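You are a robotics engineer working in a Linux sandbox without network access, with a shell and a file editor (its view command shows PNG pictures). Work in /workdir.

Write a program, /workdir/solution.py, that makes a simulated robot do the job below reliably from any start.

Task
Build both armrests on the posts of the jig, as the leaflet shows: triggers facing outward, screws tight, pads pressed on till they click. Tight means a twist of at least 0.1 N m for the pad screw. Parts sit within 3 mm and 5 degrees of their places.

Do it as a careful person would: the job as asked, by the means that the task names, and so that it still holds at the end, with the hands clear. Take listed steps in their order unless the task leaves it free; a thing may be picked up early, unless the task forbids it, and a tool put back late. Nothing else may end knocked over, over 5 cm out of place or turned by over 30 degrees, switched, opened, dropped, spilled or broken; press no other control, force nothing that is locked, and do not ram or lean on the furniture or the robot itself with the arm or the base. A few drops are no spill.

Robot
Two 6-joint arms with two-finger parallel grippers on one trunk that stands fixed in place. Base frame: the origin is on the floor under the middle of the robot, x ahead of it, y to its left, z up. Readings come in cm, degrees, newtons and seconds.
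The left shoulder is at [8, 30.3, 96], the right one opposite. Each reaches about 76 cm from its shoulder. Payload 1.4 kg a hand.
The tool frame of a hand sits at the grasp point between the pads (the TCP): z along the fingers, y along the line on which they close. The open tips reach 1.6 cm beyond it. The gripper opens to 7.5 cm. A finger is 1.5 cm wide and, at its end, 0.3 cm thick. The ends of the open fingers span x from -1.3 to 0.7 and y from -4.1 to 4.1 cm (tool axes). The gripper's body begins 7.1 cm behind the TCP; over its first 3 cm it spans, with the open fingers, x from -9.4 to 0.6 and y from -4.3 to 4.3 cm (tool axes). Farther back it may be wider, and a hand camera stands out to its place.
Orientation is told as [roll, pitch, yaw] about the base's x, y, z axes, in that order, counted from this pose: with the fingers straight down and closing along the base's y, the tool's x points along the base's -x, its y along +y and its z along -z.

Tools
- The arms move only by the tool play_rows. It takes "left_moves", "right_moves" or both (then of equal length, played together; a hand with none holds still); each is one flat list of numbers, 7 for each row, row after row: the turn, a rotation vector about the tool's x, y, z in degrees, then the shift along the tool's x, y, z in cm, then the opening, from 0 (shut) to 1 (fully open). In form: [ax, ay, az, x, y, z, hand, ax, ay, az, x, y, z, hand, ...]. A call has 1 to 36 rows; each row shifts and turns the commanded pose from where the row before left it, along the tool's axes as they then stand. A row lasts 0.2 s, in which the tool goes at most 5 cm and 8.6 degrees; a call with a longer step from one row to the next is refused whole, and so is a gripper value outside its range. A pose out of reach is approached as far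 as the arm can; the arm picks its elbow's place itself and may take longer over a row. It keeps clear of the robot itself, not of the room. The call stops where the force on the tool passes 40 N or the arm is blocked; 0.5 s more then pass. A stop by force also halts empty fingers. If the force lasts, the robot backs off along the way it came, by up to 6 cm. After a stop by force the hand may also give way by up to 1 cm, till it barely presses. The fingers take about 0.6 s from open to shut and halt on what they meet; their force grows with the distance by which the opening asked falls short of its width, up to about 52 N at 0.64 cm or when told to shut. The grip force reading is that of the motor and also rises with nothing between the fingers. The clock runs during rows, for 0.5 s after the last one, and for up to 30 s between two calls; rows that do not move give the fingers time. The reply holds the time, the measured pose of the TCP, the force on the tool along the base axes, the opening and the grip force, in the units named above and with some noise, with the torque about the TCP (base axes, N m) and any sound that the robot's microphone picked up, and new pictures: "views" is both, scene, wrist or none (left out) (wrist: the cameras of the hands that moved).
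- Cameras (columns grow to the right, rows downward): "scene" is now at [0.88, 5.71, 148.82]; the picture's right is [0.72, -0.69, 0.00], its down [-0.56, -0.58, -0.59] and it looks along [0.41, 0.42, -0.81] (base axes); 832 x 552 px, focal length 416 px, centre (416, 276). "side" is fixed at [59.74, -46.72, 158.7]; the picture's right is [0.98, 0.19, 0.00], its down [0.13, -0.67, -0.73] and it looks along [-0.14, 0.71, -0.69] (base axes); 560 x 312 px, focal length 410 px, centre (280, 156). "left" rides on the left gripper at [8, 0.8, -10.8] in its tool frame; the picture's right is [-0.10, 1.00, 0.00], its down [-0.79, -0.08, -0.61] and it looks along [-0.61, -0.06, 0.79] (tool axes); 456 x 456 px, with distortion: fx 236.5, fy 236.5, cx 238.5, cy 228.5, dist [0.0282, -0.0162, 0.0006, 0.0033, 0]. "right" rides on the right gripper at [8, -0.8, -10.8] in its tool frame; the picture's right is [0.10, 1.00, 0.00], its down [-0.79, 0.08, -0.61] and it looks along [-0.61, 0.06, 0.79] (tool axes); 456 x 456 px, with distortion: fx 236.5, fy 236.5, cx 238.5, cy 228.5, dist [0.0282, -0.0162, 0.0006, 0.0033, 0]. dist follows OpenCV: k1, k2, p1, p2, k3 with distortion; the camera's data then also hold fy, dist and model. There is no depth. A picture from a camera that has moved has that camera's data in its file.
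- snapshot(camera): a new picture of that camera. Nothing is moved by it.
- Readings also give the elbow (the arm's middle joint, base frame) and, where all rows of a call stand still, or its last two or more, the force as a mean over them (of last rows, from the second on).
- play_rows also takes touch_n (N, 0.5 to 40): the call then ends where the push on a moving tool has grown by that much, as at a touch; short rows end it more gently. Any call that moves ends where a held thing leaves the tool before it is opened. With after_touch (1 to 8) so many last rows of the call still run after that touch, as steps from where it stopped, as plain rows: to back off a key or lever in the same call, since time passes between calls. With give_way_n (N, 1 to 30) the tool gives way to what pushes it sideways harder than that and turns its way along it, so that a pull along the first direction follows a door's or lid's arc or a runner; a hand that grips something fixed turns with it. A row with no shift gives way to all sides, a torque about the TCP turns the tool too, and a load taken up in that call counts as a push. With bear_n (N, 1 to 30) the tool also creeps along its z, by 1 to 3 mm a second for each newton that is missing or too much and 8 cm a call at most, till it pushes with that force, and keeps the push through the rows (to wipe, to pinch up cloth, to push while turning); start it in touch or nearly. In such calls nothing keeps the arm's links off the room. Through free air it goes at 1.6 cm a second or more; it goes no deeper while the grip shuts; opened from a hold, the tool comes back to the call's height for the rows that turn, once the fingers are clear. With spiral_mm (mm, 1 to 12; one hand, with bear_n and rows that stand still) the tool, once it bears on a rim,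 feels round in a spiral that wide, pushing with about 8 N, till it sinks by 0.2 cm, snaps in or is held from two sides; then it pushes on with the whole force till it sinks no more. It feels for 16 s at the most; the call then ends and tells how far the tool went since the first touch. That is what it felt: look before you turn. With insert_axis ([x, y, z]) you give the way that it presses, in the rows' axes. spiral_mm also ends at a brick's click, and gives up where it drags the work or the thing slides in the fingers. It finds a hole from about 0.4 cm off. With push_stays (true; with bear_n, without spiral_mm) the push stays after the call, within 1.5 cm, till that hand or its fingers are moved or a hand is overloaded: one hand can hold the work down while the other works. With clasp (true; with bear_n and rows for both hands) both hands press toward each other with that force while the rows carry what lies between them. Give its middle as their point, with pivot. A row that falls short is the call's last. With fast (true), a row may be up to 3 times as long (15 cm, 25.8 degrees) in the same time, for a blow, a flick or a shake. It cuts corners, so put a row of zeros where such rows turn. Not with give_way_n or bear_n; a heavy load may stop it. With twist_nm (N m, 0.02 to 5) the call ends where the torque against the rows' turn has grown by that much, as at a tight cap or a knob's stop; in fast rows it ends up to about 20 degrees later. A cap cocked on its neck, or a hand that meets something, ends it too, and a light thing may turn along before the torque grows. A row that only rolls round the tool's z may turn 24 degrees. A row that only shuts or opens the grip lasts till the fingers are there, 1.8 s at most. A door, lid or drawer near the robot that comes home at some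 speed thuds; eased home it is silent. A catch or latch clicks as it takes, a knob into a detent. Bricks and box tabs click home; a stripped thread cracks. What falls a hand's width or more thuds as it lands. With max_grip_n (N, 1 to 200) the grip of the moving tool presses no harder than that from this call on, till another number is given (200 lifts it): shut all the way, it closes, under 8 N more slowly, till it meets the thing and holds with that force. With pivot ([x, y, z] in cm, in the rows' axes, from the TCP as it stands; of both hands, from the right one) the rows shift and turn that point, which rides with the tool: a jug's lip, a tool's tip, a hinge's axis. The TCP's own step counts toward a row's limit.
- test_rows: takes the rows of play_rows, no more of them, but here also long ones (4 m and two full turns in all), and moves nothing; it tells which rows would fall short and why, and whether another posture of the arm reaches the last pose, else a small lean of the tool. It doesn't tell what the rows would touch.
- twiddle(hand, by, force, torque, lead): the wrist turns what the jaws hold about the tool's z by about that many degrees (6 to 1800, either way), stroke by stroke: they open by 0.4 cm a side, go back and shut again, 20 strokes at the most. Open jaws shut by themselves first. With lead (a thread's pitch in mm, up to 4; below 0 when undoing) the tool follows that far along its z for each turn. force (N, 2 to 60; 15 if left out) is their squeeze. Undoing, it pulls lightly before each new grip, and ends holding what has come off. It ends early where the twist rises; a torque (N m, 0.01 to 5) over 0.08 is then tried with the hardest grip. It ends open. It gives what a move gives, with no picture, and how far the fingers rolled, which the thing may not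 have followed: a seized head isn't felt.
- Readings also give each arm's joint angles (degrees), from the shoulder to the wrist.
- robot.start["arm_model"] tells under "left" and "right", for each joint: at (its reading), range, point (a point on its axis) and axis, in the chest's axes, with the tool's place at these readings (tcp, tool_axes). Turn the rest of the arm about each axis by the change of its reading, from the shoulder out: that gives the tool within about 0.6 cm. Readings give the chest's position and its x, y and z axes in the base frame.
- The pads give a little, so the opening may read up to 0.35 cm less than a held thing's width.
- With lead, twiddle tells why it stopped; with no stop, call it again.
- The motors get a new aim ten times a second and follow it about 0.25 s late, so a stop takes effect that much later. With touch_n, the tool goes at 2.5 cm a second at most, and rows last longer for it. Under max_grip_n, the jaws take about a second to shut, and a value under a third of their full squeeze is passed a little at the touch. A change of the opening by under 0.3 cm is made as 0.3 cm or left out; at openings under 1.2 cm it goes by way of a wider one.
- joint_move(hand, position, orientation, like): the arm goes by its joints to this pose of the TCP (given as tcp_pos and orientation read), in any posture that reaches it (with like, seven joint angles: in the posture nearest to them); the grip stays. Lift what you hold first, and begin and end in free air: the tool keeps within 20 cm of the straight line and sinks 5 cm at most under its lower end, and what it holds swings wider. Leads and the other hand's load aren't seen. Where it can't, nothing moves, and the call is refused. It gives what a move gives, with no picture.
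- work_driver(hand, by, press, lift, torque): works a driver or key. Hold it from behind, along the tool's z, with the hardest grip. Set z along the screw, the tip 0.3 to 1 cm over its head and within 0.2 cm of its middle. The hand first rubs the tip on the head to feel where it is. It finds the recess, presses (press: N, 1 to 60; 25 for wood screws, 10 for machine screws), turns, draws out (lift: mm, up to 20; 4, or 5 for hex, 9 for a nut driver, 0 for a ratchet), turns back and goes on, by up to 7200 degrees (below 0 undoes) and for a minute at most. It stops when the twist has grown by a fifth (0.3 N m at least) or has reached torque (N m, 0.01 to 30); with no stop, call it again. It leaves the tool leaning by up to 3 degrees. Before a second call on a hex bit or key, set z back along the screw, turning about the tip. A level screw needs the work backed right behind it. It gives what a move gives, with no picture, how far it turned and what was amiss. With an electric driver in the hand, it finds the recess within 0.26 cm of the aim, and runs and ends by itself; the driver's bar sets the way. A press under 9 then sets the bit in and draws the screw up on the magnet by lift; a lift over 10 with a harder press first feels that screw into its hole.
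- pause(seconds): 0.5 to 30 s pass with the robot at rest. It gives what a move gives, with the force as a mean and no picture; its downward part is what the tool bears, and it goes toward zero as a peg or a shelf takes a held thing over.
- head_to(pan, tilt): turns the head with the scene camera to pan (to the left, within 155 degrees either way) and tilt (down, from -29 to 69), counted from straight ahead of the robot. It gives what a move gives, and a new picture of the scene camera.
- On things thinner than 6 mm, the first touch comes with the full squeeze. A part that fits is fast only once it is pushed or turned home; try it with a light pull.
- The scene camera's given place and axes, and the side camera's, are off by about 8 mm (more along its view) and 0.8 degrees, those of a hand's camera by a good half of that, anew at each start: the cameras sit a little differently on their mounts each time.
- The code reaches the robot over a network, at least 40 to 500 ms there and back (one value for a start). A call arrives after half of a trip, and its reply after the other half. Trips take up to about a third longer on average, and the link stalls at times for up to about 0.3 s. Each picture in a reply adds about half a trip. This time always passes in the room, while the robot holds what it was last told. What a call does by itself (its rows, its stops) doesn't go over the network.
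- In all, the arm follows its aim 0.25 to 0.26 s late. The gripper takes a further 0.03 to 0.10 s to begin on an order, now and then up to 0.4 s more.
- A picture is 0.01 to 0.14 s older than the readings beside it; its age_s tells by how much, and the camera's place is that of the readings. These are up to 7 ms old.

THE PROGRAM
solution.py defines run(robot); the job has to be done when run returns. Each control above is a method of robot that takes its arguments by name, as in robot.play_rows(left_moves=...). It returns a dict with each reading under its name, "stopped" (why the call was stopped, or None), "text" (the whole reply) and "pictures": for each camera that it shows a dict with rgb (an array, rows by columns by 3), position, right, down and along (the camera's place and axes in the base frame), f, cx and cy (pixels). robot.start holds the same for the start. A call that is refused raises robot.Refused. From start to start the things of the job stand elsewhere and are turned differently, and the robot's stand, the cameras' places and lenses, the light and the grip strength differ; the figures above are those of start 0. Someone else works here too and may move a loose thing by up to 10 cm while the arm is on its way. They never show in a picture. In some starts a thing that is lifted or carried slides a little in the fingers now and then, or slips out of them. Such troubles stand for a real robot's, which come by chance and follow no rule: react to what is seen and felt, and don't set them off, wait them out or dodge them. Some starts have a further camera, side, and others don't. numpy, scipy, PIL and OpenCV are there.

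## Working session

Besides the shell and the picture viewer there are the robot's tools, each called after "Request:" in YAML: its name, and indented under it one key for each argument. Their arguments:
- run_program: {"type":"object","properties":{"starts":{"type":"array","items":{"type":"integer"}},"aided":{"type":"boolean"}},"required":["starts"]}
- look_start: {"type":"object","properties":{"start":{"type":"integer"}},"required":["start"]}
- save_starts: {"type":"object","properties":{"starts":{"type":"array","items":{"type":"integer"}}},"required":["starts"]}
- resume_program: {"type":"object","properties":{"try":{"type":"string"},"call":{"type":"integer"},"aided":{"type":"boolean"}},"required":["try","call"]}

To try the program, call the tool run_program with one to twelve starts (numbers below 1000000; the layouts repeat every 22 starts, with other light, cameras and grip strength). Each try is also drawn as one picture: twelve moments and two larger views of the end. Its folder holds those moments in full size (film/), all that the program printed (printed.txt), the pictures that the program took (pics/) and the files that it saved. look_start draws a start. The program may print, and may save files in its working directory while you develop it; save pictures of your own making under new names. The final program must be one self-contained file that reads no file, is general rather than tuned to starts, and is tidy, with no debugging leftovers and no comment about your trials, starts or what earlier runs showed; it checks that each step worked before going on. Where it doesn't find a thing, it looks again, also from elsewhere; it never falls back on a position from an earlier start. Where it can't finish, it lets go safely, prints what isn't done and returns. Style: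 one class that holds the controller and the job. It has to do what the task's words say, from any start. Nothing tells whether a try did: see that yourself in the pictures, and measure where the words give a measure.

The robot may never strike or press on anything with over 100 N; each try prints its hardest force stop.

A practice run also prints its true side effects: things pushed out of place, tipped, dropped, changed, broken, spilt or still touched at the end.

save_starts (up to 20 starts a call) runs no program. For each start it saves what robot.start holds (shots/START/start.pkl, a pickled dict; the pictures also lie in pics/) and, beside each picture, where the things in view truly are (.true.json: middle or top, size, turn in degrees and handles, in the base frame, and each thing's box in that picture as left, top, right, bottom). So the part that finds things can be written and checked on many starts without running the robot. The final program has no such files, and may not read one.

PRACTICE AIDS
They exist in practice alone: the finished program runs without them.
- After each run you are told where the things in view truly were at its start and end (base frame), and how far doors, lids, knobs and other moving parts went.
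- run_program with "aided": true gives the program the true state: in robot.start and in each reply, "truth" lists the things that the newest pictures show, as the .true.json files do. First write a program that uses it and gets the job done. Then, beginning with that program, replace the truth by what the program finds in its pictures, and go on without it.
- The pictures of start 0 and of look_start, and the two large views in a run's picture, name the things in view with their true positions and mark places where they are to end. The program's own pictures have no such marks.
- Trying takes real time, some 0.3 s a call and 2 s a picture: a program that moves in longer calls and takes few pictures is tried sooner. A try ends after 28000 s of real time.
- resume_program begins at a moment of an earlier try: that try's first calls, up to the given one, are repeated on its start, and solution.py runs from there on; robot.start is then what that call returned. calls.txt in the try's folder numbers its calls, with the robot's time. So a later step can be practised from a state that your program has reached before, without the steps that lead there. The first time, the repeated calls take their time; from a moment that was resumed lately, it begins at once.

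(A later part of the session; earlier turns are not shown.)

View /workdir/start0/pics/000_scene.png

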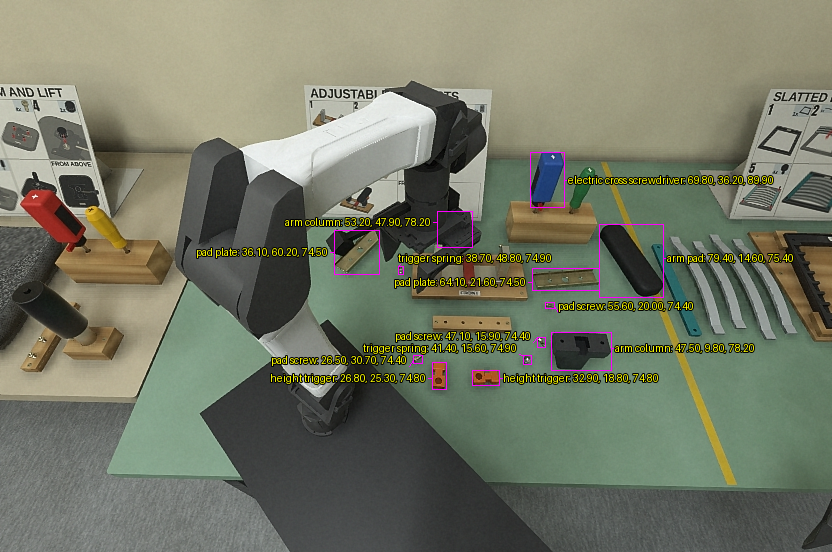

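```bash
cd /workdir; python tab.py; cat ba1.py ba2.py err2.py; cat shots/14/pics/000_scene.true.json | head -c 1500
```

```text
start 0 [46.2, 54.1] ['scene', 'right', 'left', 'side'] [26.53, 34.05, 99.61] [39.69, -29.96, 88.5] f 416.1 236.5 238.5 228.5
     column (48,10,78.2;-137/0)(53,48,78.2;48/0) | pad (14,65,75.4;147/0)(79,15,75.4;148/0) | screwdriver (70,36,89.9;-45/0) | trigger (27,25,74.8;42/0)(33,19,74.8;-41/0) | plate (36,60,74.5;-79/0)(64,22,74.5;52/0) | screw (26,31,74.4;-60/78)(47,16,74.4;-155/78)(56,20,74.4;-3/78)(61,37,74.4;-163/78) | spring (39,49,74.9;171/0)(41,16,74.9;41/0)
start 1 [-6.2, 58.8] ['scene', 'right', 'left', 'side'] [29.42, 15.7, 99.74] [29.98, -14.52, 99.79] f 395.1 236.5 238.5 228.5
     column (33,-29,78.2;54/0)(64,13,78.2;-157/0) | pad (45,-42,75.4;79/0)(58,41,75.4;92/0) | screwdriver (70,-27,84.1;-90/1) | screwdriver (70,-19,89.9;-90/0) | trigger (35,6,74.8;13/0)(51,16,74.8;174/0) | plate (44,26,74.5;-63/0)(53,-25,74.5;108/0) | screw (38,-16,74.4;-73/78)(44,13,74.4;89/78)(50,11,74.4;55/78)(64,-23,74.4;13/78) | spring (36,-6,74.9;57/0)(47,-17,74.9;-21/0)
start 2 [11.1, 52.5] ['scene', 'right', 'left', 'side'] [30.46, 13.57, 99.81] [26.55, -45.77, 99.62] f 352.2 236.5 238.5 228.5
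     column (44,17,78.2;140/0)(57,-18,78.2;-64/0) | pad (49,40,75.4;-34/0)(49,-40,75.4;-98/0) | slat (56,-54,75.4;0/0) | strip (54,-49,74.4;-90/0) | trigger (38,-1,74.8;-13/0)(45,-21,74.8;-50/0) | plate (38,-22,74.5;1/0)(58,16,74.5;-92/0) | screw (37,-12,74.4;52/78)(40,8,74.4;124/78)(47,-2,74.4;169/78)(57,-25,74.4;-178/78) | spring (32,-8,74.9;-93/0)(65,10,74.9;-171/0)
start 3 [18.9, 48.0] ['scene', 'right', 'left', 'side'] [16.51, 53.46, 99.47] [39.68, -30.32, 88.51] f 312.4 236.5 238.5 228.5
     column (31,30,78.2;99/0)(34,17,78.2;141/0) | pad (44,-10,75.4;-101/0)(56,62,75.4;-110/0) | slat (56,-34,75.4;0/0)(56,-29,75.4;0/0) | trigger (39,50,74.8;-102/0)(65,24,74.8;51/0) | plate (43,0,74.5;-105/0)(60,51,74.5;-80/0) | screw (35,38,74.4;-18/77)(38,44,74.4;150/78)(46,17,74.4;114/78)(59,11,74.4;130/78) | spring (30,10,74.9;-179/0)(41,59,74.9;144/0)
start 4 [6.7, 57.0] ['scene', 'right', 'left', 'side'] [28.31, 17.98, 99.72] [30.96, -12.62, 99.84] f 417.8 236.5 238.5 228.5
     column (58,28,78.2;154/0)(63,-35,78.2;179/0) | pad (42,46,75.4;128/0)(47,-36,75.4;-102/0) | screwdriver (75,-14,89.9;-90/0) | trigger (37,5,74.8;42/0)(46,14,74.8;38/0) | plate (36,20,74.5;-159/0)(57,-25,74.5;-92/0) | screw (44,20,74.4;167/78)(47,-9,74.4;114/78)(48,-20,74.4;-49/78) | spring (37,-11,74.9;28/0)(49,28,74.9;7/0)
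start 5 [2.2, 57.7] ['scene', 'right', 'left', 'side'] [30.45, 13.41, 99.79] [26.42, -46.33, 99.52] f 324.4 236.5 238.5 228.5
     column (63,14,78.2;-138/0)(65,-3,78.2;135/0) | pad (45,40,75.4;-38/0)(63,-43,75.4;-90/0) | slat (56,-54,75.4;0/0) | strip (54,-49,74.4;-90/0) | trigger (33,9,74.8;13/0)(36,-14,74.8;18/0) | plate (42,-26,74.5;-65/0)(57,24,74.5;-91/0) | screw (44,17,74.4;-82/77)(46,-6,74.4;-131/78)(50,-18,74.4;1/77)(56,-27,74.4;-128/78) | spring (36,-3,74.9;17/0)(52,11,74.9;-79/0)
start 6 [6.8, 51.4] ['scene', 'right', 'left', 'side'] [31.68, 30.44, 99.7] [30.7, -38.54, 99.4] f 404.5 236.5 238.5 228.5
     column (36,24,78.2;167/0)(58,-12,78.2;118/0) | pad (55,49,75.4;-12/0)(56,-32,75.4;-93/0) | slat (56,-44,75.4;0/0) | strip (54,-39,74.4;-90/0) | trigger (35,3,74.8;127/0)(39,35,74.8;81/0) | plate (50,33,74.5;-87/0)(58,-20,74.5;-88/0) | screw (32,-4,74.4;156/78)(43,23,74.4;-52/78)(53,30,74.4;-96/78)(65,6,74.4;-87/78) | spring (46,17,74.9;-45/0)(47,12,74.9;-155/0)
start 7 [5.1, 56.7] ['scene', 'right', 'left', 'side'] [32.18, 23.06, 99.76] [28.88, -42.62, 99.39] f 345.7 236.5 238.5 228.5
     column (46,10,78.2;-106/0)(49,-24,78.2;-83/0) | pad (52,36,75.4;32/0)(55,-45,75.4;92/0) | slat (56,-64,75.4;0/0)(56,-59,75.4;0/0) | strip (54,-54,74.4;-90/0) | trigger (30,-32,74.8;-118/0)(33,2,74.8;-93/0) | plate (54,-33,74.5;-88/0)(56,19,74.5;-86/0) | screw (29,10,74.4;135/78)(32,25,74.4;139/78)(57,18,75.1;52/115) | spring (45,1,74.9;-39/0)(55,11,74.9;106/0)
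start 8 [-6.9, 60.6] ['scene', 'right', 'left', 'side'] [28.32, 17.58, 99.71] [26.26, -7.6, 99.75] f 357.8 236.5 238.5 228.5
     column (42,-23,78.2;-10/0)(62,14,78.2;-82/0) | pad (38,30,75.4;-58/0)(48,-42,75.4;-92/0) | trigger (28,-13,74.8;84/0)(39,17,74.8;-23/0) | plate (56,-26,74.5;-97/0)(58,22,74.5;-87/0) | screw (31,-3,74.4;87/78)(36,10,74.4;95/78)(46,16,74.4;157/78)(54,16,74.4;154/78) | spring (30,-21,74.9;-39/0)(47,-1,74.9;13/0)
start 9 [-3.6, 58.4] ['scene', 'right', 'left', 'side'] [26.41, 45.84, 99.5] [30.23, -14.91, 99.98] f 358.0 236.5 238.5 228.5
     column (41,-24,78.2;-21/0)(71,-0,78.2;-41/0) | pad (47,-42,75.4;91/0)(48,37,75.4;132/0) | screwdriver (60,65,84.1;-90/1) | trigger (37,4,74.8;39/0)(42,-7,74.8;42/0) | plate (49,19,74.5;-79/0)(57,-33,74.5;-108/0) | screw (47,5,74.4;96/78)(50,7,74.4;117/78) | screw (38,76,75.8;-90/0)(42,76,75.8;-90/0)(45,76,75.8;-90/0) | lift (42,66,84.1;-90/0) | spring (58,12,74.9;-57/0)
start 10 [-14.1, 59.7] ['scene', 'right', 'left', 'side'] [25.64, 46.69, 99.52] [26.62, -45.56, 99.52] f 428.6 236.5 238.5 228.5
     column (43,15,78.2;-94/0)(66,-1,78.2;141/0) | pad (48,-39,75.4;-83/0)(57,39,75.4;39/0) | strip (54,-49,74.4;-90/0) | trigger (24,11,74.8;37/0)(35,-32,74.8;-153/0) | plate (53,-20,74.5;-96/0)(63,22,74.5;91/0) | screw (44,24,74.4;46/78)(48,-14,74.4;-100/78)(54,17,74.4;104/78)(69,9,74.4;41/78) | lift (37,72,84.1;-90/0) | spring (35,-10,74.9;34/0)(52,-29,74.9;-121/0)
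start 11 [0.8, 60.1] ['scene', 'right', 'left', 'side'] [28.45, 17.23, 99.73] [31.05, -12.0, 99.8] f 405.8 236.5 238.5 228.5
     column (30,14,78.2;-87/0)(58,-21,78.2;26/0) | pad (47,-42,75.4;90/0)(47,39,75.4;86/0) | screwdriver (70,-27,84.1;-90/1) | screwdriver (70,-19,89.9;-90/0) | trigger (35,-9,74.8;32/0)(41,-23,74.8;124/0) | plate (50,-33,74.5;-90/0)(55,16,74.5;-62/0) | screw (37,-4,74.4;-126/78)(39,10,74.4;18/78)(47,-0,74.4;137/78)(59,18,74.6;81/66) | spring (44,18,74.9;-117/0)(46,-11,74.9;54/0)
start 12 [-4.4, 54.3] ['scene', 'right', 'left', 'side'] [28.53, 43.1, 99.42] [23.74, -49.01, 99.59] f 382.9 236.5 238.5 228.5
     column (42,-29,78.2;-162/0)(51,33,78.2;56/0) | pad (51,-51,75.4;-85/0)(59,21,75.4;-94/0) | screwdriver (60,60,84.1;-90/1) | trigger (31,-30,74.8;-26/0)(49,-27,74.8;-43/0) | plate (56,-37,74.5;74/0)(59,10,74.5;-67/0) | screw (39,-9,74.4;-150/78)(47,11,74.4;-39/78)(58,-35,74.9;63/180) | screw (38,72,75.8;-90/0)(42,72,75.8;-90/0) | lift (42,62,84.1;-90/0) | spring (51,-19,74.9;17/0)
start 13 [-4.1, 61.0] ['scene', 'right', 'left', 'side'] [28.39, 17.86, 99.73] [28.46, -43.23, 99.5] f 343.0 236.5 238.5 228.5
     column (33,16,78.2;-30/0)(54,-9,78.2;112/0) | pad (49,-28,75.4;-96/0)(54,49,75.4;174/0) | slat (56,-49,75.4;0/0)(56,-44,75.4;0/0) | strip (54,-39,74.4;-90/0) | trigger (41,-7,74.8;-25/0)(45,38,74.8;-15/0) | plate (42,26,74.5;-80/0)(54,-19,74.5;-85/0) | screw (34,-6,74.4;55/78)(37,26,74.7;-101/78)(47,6,74.4;83/78) | spring (46,-11,74.9;-42/0)(53,24,74.9;-158/0)
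start 14 [7.0, 62.0] ['scene', 'right', 'left', 'side'] [24.53, 48.42, 99.59] [27.91, -44.07, 99.4] f 332.4 236.5 238.5 228.5
     column (54,32,78.2;-125/0)(57,-16,78.2;69/0) | pad (40,-37,75.4;82/0)(56,50,75.4;-115/0) | slat (56,-49,75.4;0/0) | strip (54,-44,74.4;-90/0) | trigger (42,20,74.8;-30/0)(44,-17,74.8;89/0) | plate (55,-25,74.5;-86/0)(58,21,74.5;-102/0) | screw (39,-12,74.4;-152/78)(44,14,74.4;78/78)(66,13,74.4;-91/78) | lift (37,76,84.1;-90/0) | spring (32,13,74.9;105/0)(42,-26,74.9;-49/0)
start 15 [1.7, 59.8] ['scene', 'right', 'left', 'side'] [26.21, 46.09, 102.06] [25.49, -10.11, 102.8] f 384.5 236.5 238.5 228.5
     column (44,-21,78.2;93/0)(53,13,78.2;-160/0) | pad (41,-40,75.4;-109/0)(54,39,75.4;-43/0) | screwdriver (56,70,84.1;-90/1) | trigger (29,18,74.8;-32/0)(32,-26,74.8;36/0) | plate (51,24,74.5;-90/0)(53,-29,74.5;-87/0) | screw (38,-16,74.4;172/78)(47,24,74.7;77/78)(48,3,74.4;9/78)(60,-19,74.4;-14/78) | lift (37,72,84.1;-90/0) | spring (32,-21,74.9;37/0)(38,26,74.9;23/0)
start 16 [2.0, 61.2] ['scene', 'right', 'left', 'side'] [30.36, 24.95, 99.67] [28.9, -42.1, 99.41] f 410.0 236.5 238.5 228.5
     column (55,29,78.2;-65/0)(66,-1,78.2;-72/0) | pad (59,38,75.4;-83/0)(61,-30,75.4;87/0) | slat (56,-44,75.4;0/0) | strip (54,-39,74.4;-90/0) | trigger (28,-21,74.8;-66/0)(38,-3,74.8;-99/0) | plate (38,30,74.5;90/0)(56,-22,74.5;-85/0) | screw (32,-11,74.4;143/78)(43,19,74.4;155/78)(43,-9,74.4;149/78)(58,-10,74.4;109/78) | spring (33,8,74.9;142/0)(46,-16,74.9;79/0)
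start 17 [3.7, 59.5] ['scene', 'right', 'left', 'side'] [30.37, 13.65, 99.82] [27.05, -45.11, 99.54] f 380.9 236.5 238.5 228.5
     column (58,18,78.2;112/0)(60,-19,78.2;-171/0) | pad (38,-17,75.4;114/0)(47,40,75.4;-152/0) | slat (56,-59,75.4;0/0)(56,-54,75.4;0/0) | strip (54,-49,74.4;-90/0) | trigger (34,-30,74.8;-33/0)(36,7,74.8;-20/0) | plate (37,24,74.5;-93/0)(56,-33,74.5;-64/0) | screw (39,-1,74.4;-107/78)(41,23,75.1;52/112)(43,-29,74.4;-89/78)(48,12,74.4;122/78) | spring (44,-36,74.9;90/0)
start 18 [31.6, 52.8] ['scene', 'right', 'left', 'side'] [28.34, 34.34, 99.7] [39.8, -30.3, 88.5] f 323.4 236.5 238.5 228.5
     column (43,55,78.2;-59/0)(62,29,78.2;-139/0) | pad (19,69,75.4;148/0)(64,-0,75.4;-57/0) | screwdriver (70,36,89.9;-45/0) | trigger (27,40,74.8;83/0)(52,12,74.8;131/0) | plate (35,58,74.5;-49/0)(68,18,74.5;-40/0) | screw (21,34,74.4;34/77)(52,6,74.4;134/78) | spring (25,48,74.9;-162/0)(51,21,74.9;-9/0)
start 19 [-1.8, 58.6] ['scene', 'right', 'left', 'side'] [29.5, 15.82, 99.74] [31.16, -11.76, 99.74] f 371.5 236.5 238.5 228.5
     column (50,39,78.2;-4/0)(66,3,78.2;-164/0) | pad (50,-37,75.4;90/0)(65,40,75.4;11/0) | screwdriver (70,-27,84.1;-90/1) | screwdriver (70,-19,89.9;-90/0) | trigger (33,-0,74.8;43/0)(35,22,74.8;14/0) | plate (48,-28,74.5;-95/0)(61,22,74.5;-94/0) | screw (37,-14,74.4;-141/78)(39,18,74.4;140/78)(43,8,74.4;46/78)(57,-20,74.4;-56/78) | spring (48,-7,74.9;94/0)(54,-45,74.9;122/0)
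start 20 [-7.1, 58.6] ['scene', 'right', 'left', 'side'] [29.45, 41.59, 99.58] [28.49, -17.42, 99.8] f 323.1 236.5 238.5 228.5
     column (35,-24,78.2;6/0)(58,16,78.2;70/0) | pad (45,-44,75.4;-113/0)(47,40,75.4;-120/0) | screwdriver (56,65,84.1;-90/1) | trigger (37,4,74.8;120/0)(47,6,74.8;-129/0) | plate (38,17,74.5;-21/0)(54,-28,74.5;-62/0) | screw (23,-22,74.4;115/78)(24,-30,74.4;137/78)(42,-24,74.4;158/78)(42,-21,74.4;77/78) | lift (37,66,84.1;-90/0) | spring (27,-22,74.9;118/0)(36,-17,74.9;69/0)
start 21 [3.7, 60.3] ['scene', 'right', 'left', 'side'] [32.43, 22.3, 99.82] [30.1, -40.0, 99.39] f 414.7 236.5 238.5 228.5
     column (32,24,78.2;176/0)(59,-3,78.2;-113/0) | pad (40,60,75.4;-169/0)(61,-21,75.4;-78/0) | slat (56,-44,75.4;0/0)(56,-39,75.4;0/0) | trigger (35,10,74.8;-79/0)(41,31,74.8;-73/0) | plate (37,-17,74.5;-168/0)(49,42,74.5;-87/0) | screw (29,36,74.4;45/78)(47,-8,74.4;124/78)(64,20,74.4;-100/78)(65,17,74.4;120/78) | spring (50,-2,74.9;-106/0)(51,34,74.9;138/0)
from trk0 import *
from scipy.optimize import least_squares
import scipy.sparse as sp
G0=dict(bx=6,by=12.5,bz=1.5,rx=4,ry=1.2,rz=2.7,sx=2.1,sy=8,sz=2.1,px=1.7,p0=6.3,p1=7.8,pz=9.5,tx=-12.3,tw=1.5,ty=8,tz=1.5,hy=1.8,hr=.3,lx0=-5.5,lx1=-4.3,ly=2.2,hz0=4,hz1=8,cx=4.8,cy=11.3,cr=.35,rs=3.1,ch=.2,ox=0.,oy=0.)
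def jig(g):
    M=Model();G=type('G',(),g)
    M.box(-G.bx,G.bx,-G.by,G.by,0,G.bz,20,40,k=1)
    M.box(-G.rx,G.rx,-G.ry,G.ry,G.bz,G.rz,16,5,k=2,foot=False)
    M.B.append([[-G.sx,-G.sy,G.bz],[G.sx,G.sy,G.sz]])
    M.seg([G.sx,-G.sy,G.sz],[G.sx,G.sy,G.sz],24,3);M.seg([-G.sx,-G.sy,G.sz],[-G.sx,G.sy,G.sz],24,3)
    for s in(1,-1):
        a,b=sorted((s*G.p0,s*G.p1))
        M.B.append([[-G.px,a,G.sz],[G.px,b,G.pz-G.ch]])
        for x in(-G.px,G.px):
            for y in(a,b):M.seg([x,y,G.sz],[x,y,G.pz-G.ch],12,4)
        M.rect(-G.px+G.ch,G.px-G.ch,a+G.ch,b-G.ch,G.pz,6,3,5)
        for z in np.linspace(G.hz0,G.hz1,5): M.circ([0,s*G.p1,z],.2,4,6,v=(0,0,1))
        for x in(-G.cx,G.cx): M.circ([x,s*G.cy,G.bz],G.cr,6,7)
        M.circ([s*G.rs,0,G.rz],G.cr,6,8)
    M.box(G.tx-G.tw,G.tx+G.tw,G.oy-G.ty,G.oy+G.ty,0,G.tz,5,28,k=9)
    for y in(-3,-1,1,3):M.circ([G.tx,G.oy+y*G.hy,G.tz],G.hr,8,10)
    M.rect(G.lx0,G.lx1,-G.ly,G.ly,G.bz,2,8,11)
    return M.done()
def redfix(c,M):
    im=c.rgb.astype(float)
    m=((im[...,0]>2.2*im[...,1])&(im[...,0]>70)&(im[...,1]<1.5*im[...,2])).astype(np.uint8)
    n,l,st,ce=cv2.connectedComponentsWithStats(m)
    if n<2:return c
    k=1+st[1:,4].argmax();v=c.ray(ce[k]);w=np.array([0,0,2.5])-c.p
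    c=copy.copy(c);c.R=Rot.align_vectors([w/np.linalg.norm(w)],[v/np.linalg.norm(v)])[0].as_matrix()@c.R;return c
if __name__=='__main__':
    L=loadlog('006_start14');J0=np.array([54.1,1.1,74]);V=[]
    g=dict(G0);M=jig(g)
    for h in('left','right'):
        P=pics(L,h)[1:]
        mask=cv2.dilate((np.percentile([p['rgb'].max(2) for i,p in P],85,axis=0)<80).astype(np.uint8),np.ones((11,11)))>0
        for i,p in P:
            c=Cam(p);c.p=c.p-J0;F=feat(c.rgb)
            c1,e,n=track(redfix(c,M),F,mask,M);V.append(dict(h=h,i=i,c0=c,c=c1,F=F,mask=mask,e=e))
    print([round(v['e'],2) for v in V])
    keys=[k for k in g if k not in('by','ox')]
    for rad in(5,4,3,3,2,2):
        M=jig(g)
        for v in V: v['c'],v['e'],n=track(v['c'],v['F'],v['mask'],M,(rad+2,rad,rad))
        U=[v for v in V if v['e']<np.median([v['e'] for v in V])*1.6]
        ms=[measure(v['c'],v['F'],v['mask'],M,rad) for v in U]
        for it in range(4):
            M=jig(g);Ms=[jig({**g,k:g[k]+1e-4}) for k in keys]
            H=np.eye(len(keys))*5;b=np.zeros(len(keys));st=[]
            for v,(i,m,n,w) in zip(U,ms):
                f=lambda cc,MM:((cc.proj(MM.P[i])-m)*n).sum(1)
                r=f(v['c'],M);Jc=np.stack([(f(moved(v['c'],e*1e-4,np.zeros(3)),M)-r)/1e-4 for e in np.eye(6)],1);Jg=np.stack([(f(v['c'],m_)-r)/1e-4 for m_ in Ms],1)
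                ww=(w/(1+(r/(rad*.25))**2))[:,None];A=np.linalg.inv(Jc.T@(Jc*ww));B=Jc.T@(Jg*ww);a=Jc.T@(ww[:,0]*r)
                H+=Jg.T@(Jg*ww)-B.T@A@B;b+=Jg.T@(ww[:,0]*r)-B.T@A@a;st.append((A,B,a))
            dg=-np.linalg.solve(H,b)
            for k,d in zip(keys,dg):g[k]+=d
            for v,(A,B,a) in zip(U,st):v['c']=moved(v['c'],-A@(a+B@dg),np.zeros(3))
        print(rad,len(U),np.median([v['e'] for v in V]))
    print({k:round(float(x),2) for k,x in g.items()});print([round(float(v['e']),2) for v in V])
    pickle.dump((g,[{k:v[k] for k in('h','i','c0','c','e')} for v in V]),open('ba1.pkl','wb'))
    M=jig(g);tile([draw(V[k]['c'],M)[:600] for k in(0,12,16,30)],2)
from trk0 import *
CAL={'left':(np.array([-.47,.77,.07]),np.array([-.29,.44,.17]),np.array([.62,0,.54,-.8,.3,-.47])),'right':(np.array([0,-.07,.46]),np.array([.15,.5,.33]),np.array([-1.23,.39,.35,1.19,-.54,-.97]))}
def calcam(L,i,h):
    d=L[i][2];c=Cam(d['pictures'][h]);p=np.array(d[h+'_tcp_pos']);R=rpy2R(d[h+'_orientation']);q=ik(h,p,R)
    mp=R.T@(c.p-p);mR=R.T@c.R;a,b,o=CAL[h];p,R=fk(h,q+o)
    c.p=p+R@(mp+a);c.R=R@mR@Rot.from_rotvec(b,degrees=True).as_matrix();return c
def into(c,pos,yaw):
    c=copy.copy(c);c.p=rz(-yaw)@(c.p-pos);c.R=rz(-yaw)@c.R;return c
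def gmask(h):
    P=pics(loadlog('006_start14'),h)[1:]
    return cv2.dilate((np.percentile([p['rgb'].max(2) for i,p in P],85,axis=0)<80).astype(np.uint8),np.ones((9,9)))>0
def bundle(build,g,fixed,cams,mask,rads=(5,4,3,3,2,2),first=(14,10,7,5,3),pr=3e4):
    g=dict(g);keys=[k for k in g if k not in fixed];M=build(g);O=np.zeros(3)
    V=[dict(c=c,c0=c,F=feat(c.rgb)) for c in cams]
    Pw=np.diag([.3]*3+[pr]*3)
    def step(rad,free):
        M=build(g);ms=[measure(v['c'],v['F'],mask,M,rad) for v in V]
        for it in range(3):
            M=build(g);Ms=[build({**g,k:g[k]+1e-4}) for k in keys]
            H=np.eye(len(keys))*(20 if free else 1e9);b=np.zeros(len(keys));st=[]
            for v,(i,m,n,w) in zip(V,ms):
                f=lambda cc,MM:((cc.proj(MM.P[i])-m)*n).sum(1)
                r=f(v['c'],M);v['e']=np.median(abs(r));Jc=np.stack([(f(moved(v['c'],e*1e-4,O),M)-r)/1e-4 for e in np.eye(6)],1);Jg=np.stack([(f(v['c'],m_)-r)/1e-4 for m_ in Ms],1)
                x=np.r_[0,0,0,Rot.from_matrix(v['c'].R@v['c0'].R.T).as_rotvec()]
                ww=(w/(1+(r/(rad*.25))**2))[:,None];A=np.linalg.inv(Jc.T@(Jc*ww)+Pw);B=Jc.T@(Jg*ww);a=Jc.T@(ww[:,0]*r)+Pw@x
                H+=Jg.T@(Jg*ww)-B.T@A@B;b+=Jg.T@(ww[:,0]*r)-B.T@A@a;st.append((A,B,a))
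            dg=-np.linalg.solve(H,b)
            for k,d in zip(keys,dg):g[k]+=d
            for v,(A,B,a) in zip(V,st):v['c']=moved(v['c'],-A@(a+B@dg),O)
    for rad in first:step(rad,False)
    for rad in rads:step(rad,True)
    print({k:round(float(x),2) for k,x in g.items()},np.array([v['e'] for v in V]))
    print('cam shift',np.array([v['c'].p-v['c0'].p for v in V]).mean(0),np.array([v['c'].p-v['c0'].p for v in V]).std(0))
    return g,V
def view(c,M,ctr,half,sc,gam):
    uv=c.proj(ctr);im=crop(c.rgb,uv,half,sc,gam);ok=visible(M.P,c.p,M.B)
    for u in (c.proj(M.P[ok])-uv+half)*sc: cv2.circle(im,tuple(int(x) for x in np.round(u*16)),12,(255,255,0),-1,cv2.LINE_AA,4)
    return im
def column(g):
    M=Model();G=type('G',(),g)
    M.B+=[[[-G.sx,-G.sy,0],[G.sx,G.sy,G.h0]],[[-G.lx,-G.hy,G.h0],[G.lx,G.hy,G.fz]],[[-G.hx,-G.hy,G.fz],[G.hx,-G.py,G.H]],[[-G.hx,G.py,G.fz],[G.hx,G.hy,G.H]],[[-G.hx,-G.py,G.fz],[G.p0,G.py,G.H]],[[G.p1,-G.py,G.fz],[G.hx,-G.ny,G.H]],[[G.p1,G.ny,G.fz],[G.hx,G.py,G.H]]]
    M.rect(-G.sx,G.sx,-G.sy,G.sy,0,5,9,1);M.rect(-G.lx,G.lx,-G.hy,G.hy,G.h0,7,18,2)
    M.seg([-G.hx,-G.hy,G.H],[-G.hx,G.hy,G.H],24,3)
    M.seg([G.p0,-G.py,G.H],[G.p0,G.py,G.H],8,4);M.seg([G.p0,-G.py,G.fz],[G.p0,G.py,G.fz],8,4)
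    for s in(1,-1):
        M.seg([-G.hx,s*G.hy,G.H],[G.hx,s*G.hy,G.H],9,3);M.seg([G.hx,s*G.ny,G.H],[G.hx,s*G.hy,G.H],10,3)
        M.seg([G.p0,s*G.py,G.H],[G.p1,s*G.py,G.H],8,4);M.seg([G.p0,s*G.py,G.fz],[G.p1,s*G.py,G.fz],8,4);M.seg([G.p1,s*G.ny,G.H],[G.hx,s*G.ny,G.H],2,4);M.seg([G.p1,s*G.ny,G.H],[G.p1,s*G.py,G.H],1,4)
        M.circ([G.cx,s*G.cy,G.H],G.cr,10,5)
        for t in(1,-1):
            M.seg([t*(G.sx-.1),s*(G.sy-.1),0],[t*(G.sx-.1),s*(G.sy-.1),G.h0],10,6)
    return M.done()
def trigger(g):
    M=Model();G=type('G',(),g)
    M.box(G.x0,G.x1,-G.w,G.w,0,G.H,8,8,4,1)
    M.B.append([[G.x1,-G.nw,0],[G.x2,G.nw,G.nh]]);M.B.append([[G.x2,-G.bw,0],[G.x3,G.bw,G.bh]])
    for s in(1,-1):
        for z in(0,G.nh):M.seg([G.x1,s*G.nw,z],[G.x2,s*G.nw,z],4,2)
        for z in(.08,G.bh-.08):M.seg([G.x2+.2,s*(G.bw-.08),z],[G.x3-.2,s*(G.bw-.08),z],4,3)
    for z in(.08,G.bh-.08):M.seg([G.x3-.08,-G.bw+.2,z],[G.x3-.08,G.bw-.2,z],7,3)
    M.circ([G.cx,0,G.H],G.cr,16,4)
    return M.done()
if __name__=='__main__':
    L=loadlog('008_start14');mk=gmask('left')
    g,V=bundle(column,dict(sx=1.5,sy=2.4,h0=5.8,lx=1.9,hx=1.75,hy=4.8,fz=6.8,H=8.4,py=1.25,p0=-1.25,p1=1.25,ny=.85,cx=0,cy=3.4,cr=.3),['H'],[into(calcam(L,i,'left'),[54.2,31.7,74],-125) for i in range(64,92,3)],mk)
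    ims=[view(v['c'],column(g),[0,0,6],90,2.5,.5) for v in V[::2]][:4]
    g,V=bundle(trigger,dict(x0=-2.45,x1=-.05,w=1.2,H=1.55,nw=.7,nh=1.3,x2=1.1,x3=2.45,bw=1.15,bh=1.4,cx=-1.25,cr=.68),['x0'],[into(calcam(L,i,'left'),[42.3,20,74],-30) for i in range(22,38,3)],mk)
    ims+=[view(v['c'],trigger(g),[0,0,1],56,4,.8) for v in V][:4]
    tile(ims,4)
from err1 import *
def pred(v,x,use):
    h=v['h'];o=x[3:].reshape(2,-1)[int(h=='right')]
    dq=o[6:12]*use[0]+o[12:18]*v['tau']*use[1]+o[18:24]*np.clip((v['qc']-v['q'])/.4,-1,1)*use[2]+o[24:30]*np.tanh(v['tau']/.1)*use[3]+(o[30:36]*np.sin(np.radians(v['q']))+o[36:42]*np.cos(np.radians(v['q'])))*use[4]
    p,R=fk(h,v['q']+dq)
    pc=p+R@(v['mp']+o[:3]);Rc=R@v['mR']@Rot.from_rotvec(o[3:6],degrees=True).as_matrix()
    Rj=rz(x[2]);pj=np.array([54.1+x[0],1.1+x[1],74])
    pt=pj+Rj@v['c'].p;Rt=Rj@v['c'].R
    a=Rt.T@(pj+[0,0,2]-pt)
    return np.r_[(pt+Rt@a)-(pc+Rc@a),Rot.from_matrix(Rt@Rc.T).as_rotvec(degrees=True)]
for use in([0,0,0,0,0],[1,0,0,0,0],[1,1,0,0,0],[1,1,1,0,0],[1,1,1,1,0],[1,1,1,1,1]):
    pr=np.r_[[5,5,5],np.tile(np.r_[[.6]*3,[.6]*3,[2]*6,[.2,.2,.2,.6,.6,.6],[.5]*6,[.5]*6,[1]*12],2)]
    f=lambda x:np.r_[np.concatenate([pred(v,x,use)/np.r_[.04,.04,.06,.12,.12,.08] for v in V]),x/pr]
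    class s: x=gn(f,np.zeros(87),5,nr=6*len(V))
    r=np.array([pred(v,s.x,use) for v in V]);print(use,'rms',r.std(0),'jig',s.x[:3])
    for o in s.x[3:].reshape(2,-1):
        print('   mount',o[:6],*[n+str(o[6+6*k:12+6*k]) for k,n in enumerate(['off','sag','dir','bl','sin']) if use[k]],o[36:] if use[4] else '')
{"time_s": 0.0, "things": [{"name": "arm column", "centre": [54.2, 31.7, 78.2], "size": [3.8, 9.6, 8.4], "yaw": -125.0, "tilt": 0, "foot_top_z": [74.0, 82.4], "box": [301, 195, 341, 237]}, {"name": "height trigger", "centre": [42.3, 20.0, 74.8], "size": [4.9, 2.4, 1.6], "yaw": -30.0, "tilt": 0, "foot_top_z": [74.0, 75.5], "box": [352, 260, 372, 281]}, {"name": "trigger spring", "centre": [31.6, 13.2, 74.9], "size": [1.2, 1.2, 1.9], "yaw": 105.0, "tilt": 0, "foot_top_z": [74.0, 75.9], "box": [379, 308, 385, 316]}, {"name": "pad plate", "centre": [57.7, 21.4, 74.5], "size": [4.0, 14.0, 1.1], "yaw": -102.0, "tilt": 0, "foot_top_z": [74.0, 75.1], "box": [351, 200, 385, 244]}, {"name": "arm column", "centre": [57.4, -16.2, 78.2], "size": [3.8, 9.6, 8.4], "yaw": 69.0, "tilt": 0, "foot_top_z": [74.0, 82.4], "box": [499, 201, 528, 245]}, {"name": "height trigger", "centre": [43.8, -16.8, 74.8], "size": [4.9, 2.4, 1.6], "yaw": 89.0, "tilt": 0, "foot_top_z": [74.0, 75.5], "box": [500, 274, 522, 287]}, {"name": "trigger spring", "centre": [41.7, -26.1, 74.9], "size": [1.2, 1.2, 1.9], "yaw": -49.0, "tilt": 0, "foot_top_z": [74.0, 75.9], "box": [546, 288, 554, 295]}, {"name": "pad plate", "centre": [54.7, -25.4, 74.5], "size": [4.0, 14.0, 1.1], "yaw": -86.0, "tilt": 0, "foot_top_z": [74.0, 75.1], "box": [532, 224, 555, 272]}, {"name": "pad screw", "centre": [66.5, 13.4, 74.4], "size": [1.1, 1.1, 1.8], "yaw": -91.0, "tilt": 78, "foot_top_z": [73.6, 75.3]}, {"name": "pad screw",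 "centre": [
```

```bash
cd /workdir; cat e4.py; python -c "
from vis0 import *
L=loadlog('008_start14')
P=pics(L,'left')[1:8]
print([(i,L[i][2]['left_opening']) for i,p in P])
print({k:v for k,v in P[0][1].items() if k!='rgb'})
print({k:v for k,v in L[P[0][0]][2].items() if k not in('pictures','text','truth')})
ims=[(255*(cv2.resize(p['rgb'][150:,:,::-1],None,fx=1.7,fy=1.7,interpolation=cv2.INTER_CUBIC)/255.)**.5).astype(np.uint8) for i,p in (P[0],P[2],P[4],P[6])]
tile(ims,2)
"
```

```text
def aim(h,target,cam,rng):
    best=None
    v=np.array(target,float)-cam;v/=np.linalg.norm(v)
    ray=np.array([0,-.5,1]);ray/=np.linalg.norm(ray)
    u,_,vt=np.linalg.svd(CAM[h][1])
    for a in np.arange(-180,180,5):
        Rc=Rot.from_rotvec(v*np.radians(a)).as_matrix()@Rot.align_vectors([v],[ray])[0].as_matrix()
        R=Rc@(u@vt).T;p=cam-R@CAM[h][0];q=ik(h,p,R)
        if inlim(q,4) and (p+HULL@R.T)[:,2].min()>85:
            s=abs(q[5])+abs(q[4]-90)
            if best is None or s<best[0]:best=(s,q)
def run(robot):
    D=Dev(robot); rng=np.random.default_rng(1)
    try:
        D.jm('right',[25,-48,99],toolR(-40,0))
        D.jm('left',[25,48,99],toolR(40,0))
        for roll,op in((0,0),(0,.6),(45,.3),(90,0),(90,1),(-45,.3),(-90,.5)):
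            D.goq('right',ik('right',[40,-8,92],toolR(0,15,roll)),op=op,hold=4)
            for cam in ([38,17,99],[36,15,106]):
                q=aim('left',[40,-8,97],np.array(cam,float),rng)
                if q is not None: D.goq('left',q,views='wrist',hold=2)
    finally: D.save()
[(4, 7.5), (5, 6.0), (6, 4.51), (7, 2.99), (8, 1.5), (9, 0.8), (10, 0.0)]
{'position': array([25.72, 22.54, 96.77]), 'right': array([ 0.43,  0.9 , -0.03]), 'down': array([ 0.83, -0.39,  0.4 ]), 'along': array([ 0.34, -0.2 , -0.92]), 'f': 236.5, 'cx': 238.5, 'cy': 228.5, 'fy': 236.5, 'dist': array([ 0.03, -0.02,  0.  ,  0.  ,  0.  ]), 'model': 'radial', 'age_s': 0.129}
{'stopped': None, 'time_s': 6.1, 'left_tcp_pos': [30.1, 19.98, 84.3], 'left_orientation': [-0.4, 14.5, -20.4], 'left_wrist_force': [-0.3, 0.4, 1.9], 'left_mean force': [0.46, -0.08, 1.24], 'left_moment': [0.0, 0.04, -0.03], 'left_opening': 7.5, 'left_grasp_force': 0.1, 'left_joint angles': [21.8, 28.5, 0.0, 105.6, 60.4, 89.2, 1.4], 'left_elbow': [19.51, 24.61, 119.2], 'right_tcp_pos': [24.7, -47.9, 99.03], 'right_orientation': [-0.5, 0.2, -39.4], 'right_wrist_force': [-1.9, 2.1, -1.5], 'right_mean force': [-1.97, 1.82, -1.33], 'right_moment': [-0.01, 0.03, 0.01], 'right_opening': 7.5, 'right_grasp_force': 0.1, 'right_joint angles': [-42.8, 6.8, 0.0, 95.0, 78.3, 90.5, -3.4], 'right_elbow': [9.81, -33.49, 122.19], "left joints allow a turn about the tool's z of": [120.0, -120.0], 'chest position': [-0.0, 0.01, 96.01], 'chest axes': [[1.0, 0.0, 0.0], [0.0, 1.0, 0.0], [0.0, 0.0, 1.0]], 'head pan, tilt': [7.0, 62.0]}
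```

View /workdir/v/a.png

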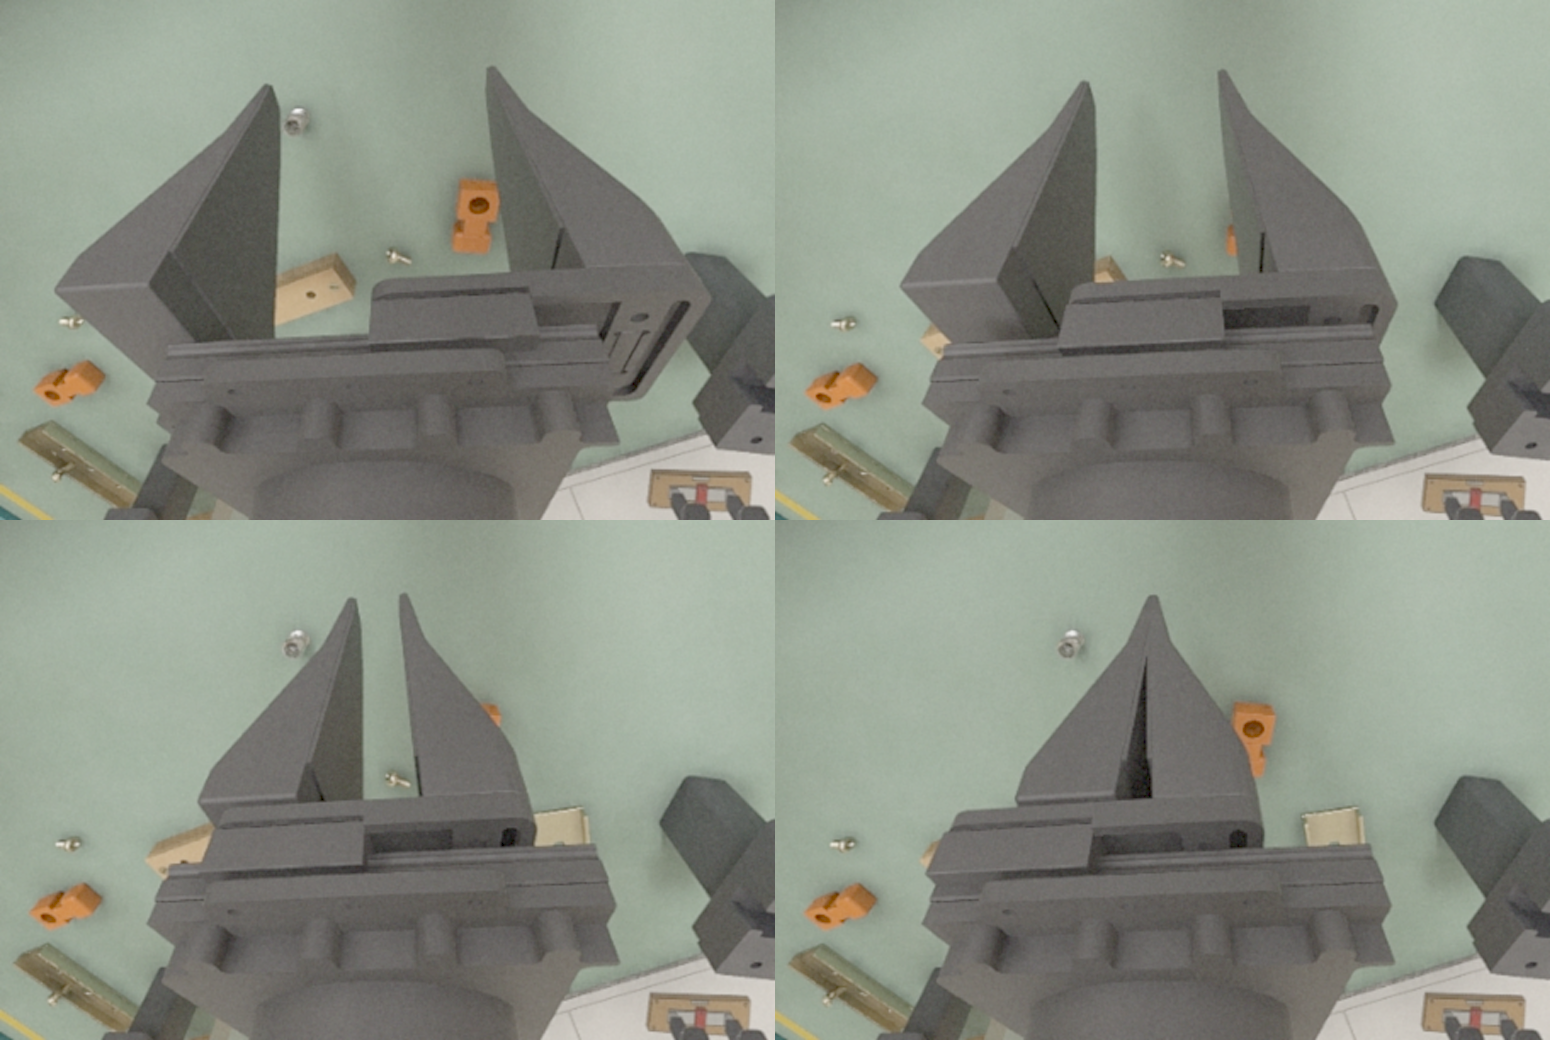

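```bash
cd /workdir; cat > fg1.py <<'E'
from ba2 import *
import matplotlib
E
python -c "import matplotlib; print(matplotlib.__version__)"; cat > fg1.py <<'E'
from ba2 import *
L=loadlog('008_start14')
def toolcam(L,i,h):
    d=L[i][2];c=Cam(d['pictures'][h]);p=np.array(d[h+'_tcp_pos']);R=rpy2R(d[h+'_orientation'])
    a,b,o=CAL[h];c.p=R.T@(c.p-p)+a;c.R=R.T@c.R@Rot.from_rotvec(b,degrees=True).as_matrix();return c
def crossings(c,x):
    # sample along a tool-y line
    pass
out=[]
for h in('left','right'):
    P=pics(L,h)[1:8];C=[toolcam(L,i,h) for i,p in P];op=[L[i][2][h+'_opening'] for i,p in P]
    print(h,C[0].p,op)
    rows=[]
    for ang in np.arange(28,56,1.):
        # epipolar plane through camera containing the tool's y axis
        d=np.array([-np.sin(np.radians(ang)),0,np.cos(np.radians(ang))]);t=np.arange(-.8,.8,.0005)
        E=[]
        for c in C[:6]:
            uv=c.proj(c.p+d+t[:,None]*[0,1,0]).astype(np.float32)
            g=cv2.remap(c.rgb[...,1].astype(np.float32),uv[None,:,0],uv[None,:,1],cv2.INTER_LINEAR)[0]
            bg=np.percentile(g,70);fg=np.percentile(g[g<bg*.5],50) if (g<bg*.5).sum()>3 else None
            if fg is None: E.append(None);continue
            m=g<(bg+fg)/2;e=t[np.nonzero(m[1:]!=m[:-1])[0]];E.append(e if len(e)==4 else None)
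        ok=[k for k,e in enumerate(E) if e is not None]
        if len(ok)<4: continue
        r=[]
        for j in range(4):
            s=-1 if j<2 else 1
            a=np.array([E[k][j] for k in ok]);y=np.array([s*op[k]/2 for k in ok])
            b,a0=np.polyfit(y,a,1);D=1/b;p=C[0].p+d*D+np.array([0,a0*D,0]);r.append(f'{p} {np.std(a-a0-b*y)*236:.2f}')
        print(ang,len(ok),' | '.join(r))
E
python fg1.py
```

```text
left [  7.49   1.57 -10.76] [7.5, 6.0, 4.51, 2.99, 1.5, 0.8, 0.0]
30.0 6 [ 0.66 -0.36  1.07] 0.09 | [ 0.42 -0.    1.49] 0.05 | [ 0.43 -0.05  1.47] 0.18 | [0.58 0.37 1.22] 0.11
31.0 6 [ 0.67 -0.42  0.59] 0.14 | [ 0.12 -0.01  1.51] 0.13 | [ 0.28 -0.07  1.24] 0.43 | [0.54 0.46 0.8 ] 0.12
32.0 6 [ 0.68 -0.5   0.15] 0.12 | [-0.2  -0.01  1.56] 0.10 | [ 0.04 -0.1   1.17] 0.53 | [0.55 0.54 0.34] 0.15
33.0 5 [ 0.65 -0.59 -0.22] 0.03 | [-0.49 -0.01  1.52] 0.11 | [-0.08 -0.08  0.89] 0.72 | [ 0.54  0.61 -0.06] 0.18
38.0 6 [ 0.63 -1.11 -1.98] 0.21 | [-1.33 -0.01  0.53] 0.08 | [-1.18 -0.09  0.35] 0.66 | [ 0.51  1.11 -1.82] 0.12
39.0 5 [ 0.66 -1.22 -2.32] 0.05 | [-1.49 -0.    0.34] 0.06 | [-1.24 -0.08  0.03] 0.72 | [ 0.5   1.24 -2.12] 0.16
40.0 6 [ 0.69 -1.32 -2.66] 0.08 | [-1.61  0.01  0.09] 0.07 | [-1.64 -0.1   0.13] 0.89 | [ 0.42  1.39 -2.33] 0.12
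41.0 6 [ 0.7  -1.43 -2.94] 0.07 | [-1.8  -0.01 -0.07] 0.07 | [-1.87 -0.1   0.01] 1.13 | [ 0.45  1.5  -2.66] 0.20
right [  7.94  -0.89 -10.33] [7.5, 6.0, 4.51, 2.99, 1.5, 0.8, 0.0]Traceback (most recent call last):
  File "<string>", line 1, in <module>
    import matplotlib; print(matplotlib.__version__)
    ^^^^^^^^^^^^^^^^^
ModuleNotFoundError: No module named 'matplotlib'
```

```bash
cd /workdir; cat > fg2.py <<'E'
from ba2 import *
L=loadlog('009_start14')
ims=[];lab=[]
for i,p in pics(L,'left')[1:]:
    c=calcam(L,i,'left');d=L[i][2];q=ik('right',np.array(d['right_tcp_pos']),rpy2R(d['right_orientation']))
    t,R=fk('right',q+CAL['right'][2]);c.p=R.T@(c.p-t);c.R=R.T@c.R
    print(i,c.p,d['right_opening'])
    if abs(c.p[1])>17:
        xs=np.arange(-11,11,1/30);zs=np.arange(-20,3,1/30);y=np.sign(c.p[1])*d['right_opening']/2
        P=np.stack([*np.meshgrid(xs,[y],zs,indexing='ij')],-1)[:,0].transpose(1,0,2)
        uv=c.proj(P).astype(np.float32);im=(255*(cv2.remap(c.rgb,uv[...,0],uv[...,1],cv2.INTER_CUBIC)[...,::-1]/255.)**.5).astype(np.uint8).copy()
        for x in range(-11,11):
            for z in range(-20,3):cv2.circle(im,((x+11)*30,(z+20)*30),1 if x or z else 3,(0,0,255) if x%5==0 and z%5==0 else (255,255,0),-1)
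        ims.append(im);lab.append(i)
tile(ims[:2],2,labels=lab)
E
python fg2.py
```

```text
4 [-0.81 25.92 -7.23] 0.0
5 [ -0.52  23.93 -13.5 ] 0.0
7 [-1.16 25.52 -7.59] 4.45
8 [ -0.53  23.77 -13.48] 4.45
10 [16.95 18.83 -8.39] 2.26
11 [ 16.11  17.21 -14.38] 2.26
```

View /workdir/v/a.png

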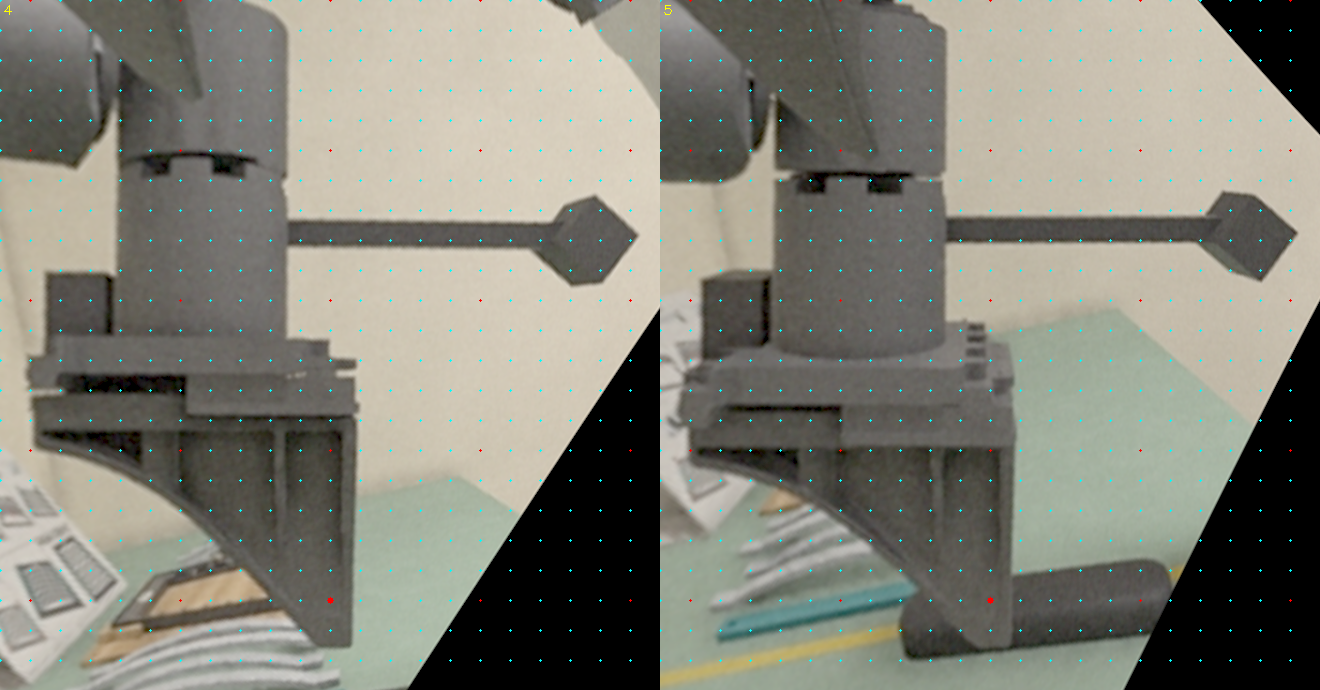

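```bash
cd /workdir; cat > e5.py <<'E'
def run(robot):
    D=Dev(robot); out=[]
    try:
        D.jm('right',[25,-48,99],toolR(-40,0))
        q0=ik('left',[52,12,96],toolR(0,30))
        D.jm('left',*fk('left',q0))
        seq=[0]+list(np.arange(.2,2.1,.2))+list(np.arange(1.8,-2.1,-.2))+list(np.arange(-1.9,0.5,.1))
        for a in seq:
            qc=q0+a*np.array([1,1,1,1.5,1.5,1.5])
            d=D.goq('left',qc,hold=1); q=ik('left',*D.pose('left'))
            out.append((a,qc,q,d['time_s']))
        for k in range(3):
            d=D.call('pause',seconds=2); out.append((a,qc,ik('left',*D.pose('left')),d['time_s']))
        pickle.dump(out,open('out.pkl','wb'))
    finally: D.save()
E
cat kin.py dev.py e5.py > solution.py
```

```text
(no output)
```

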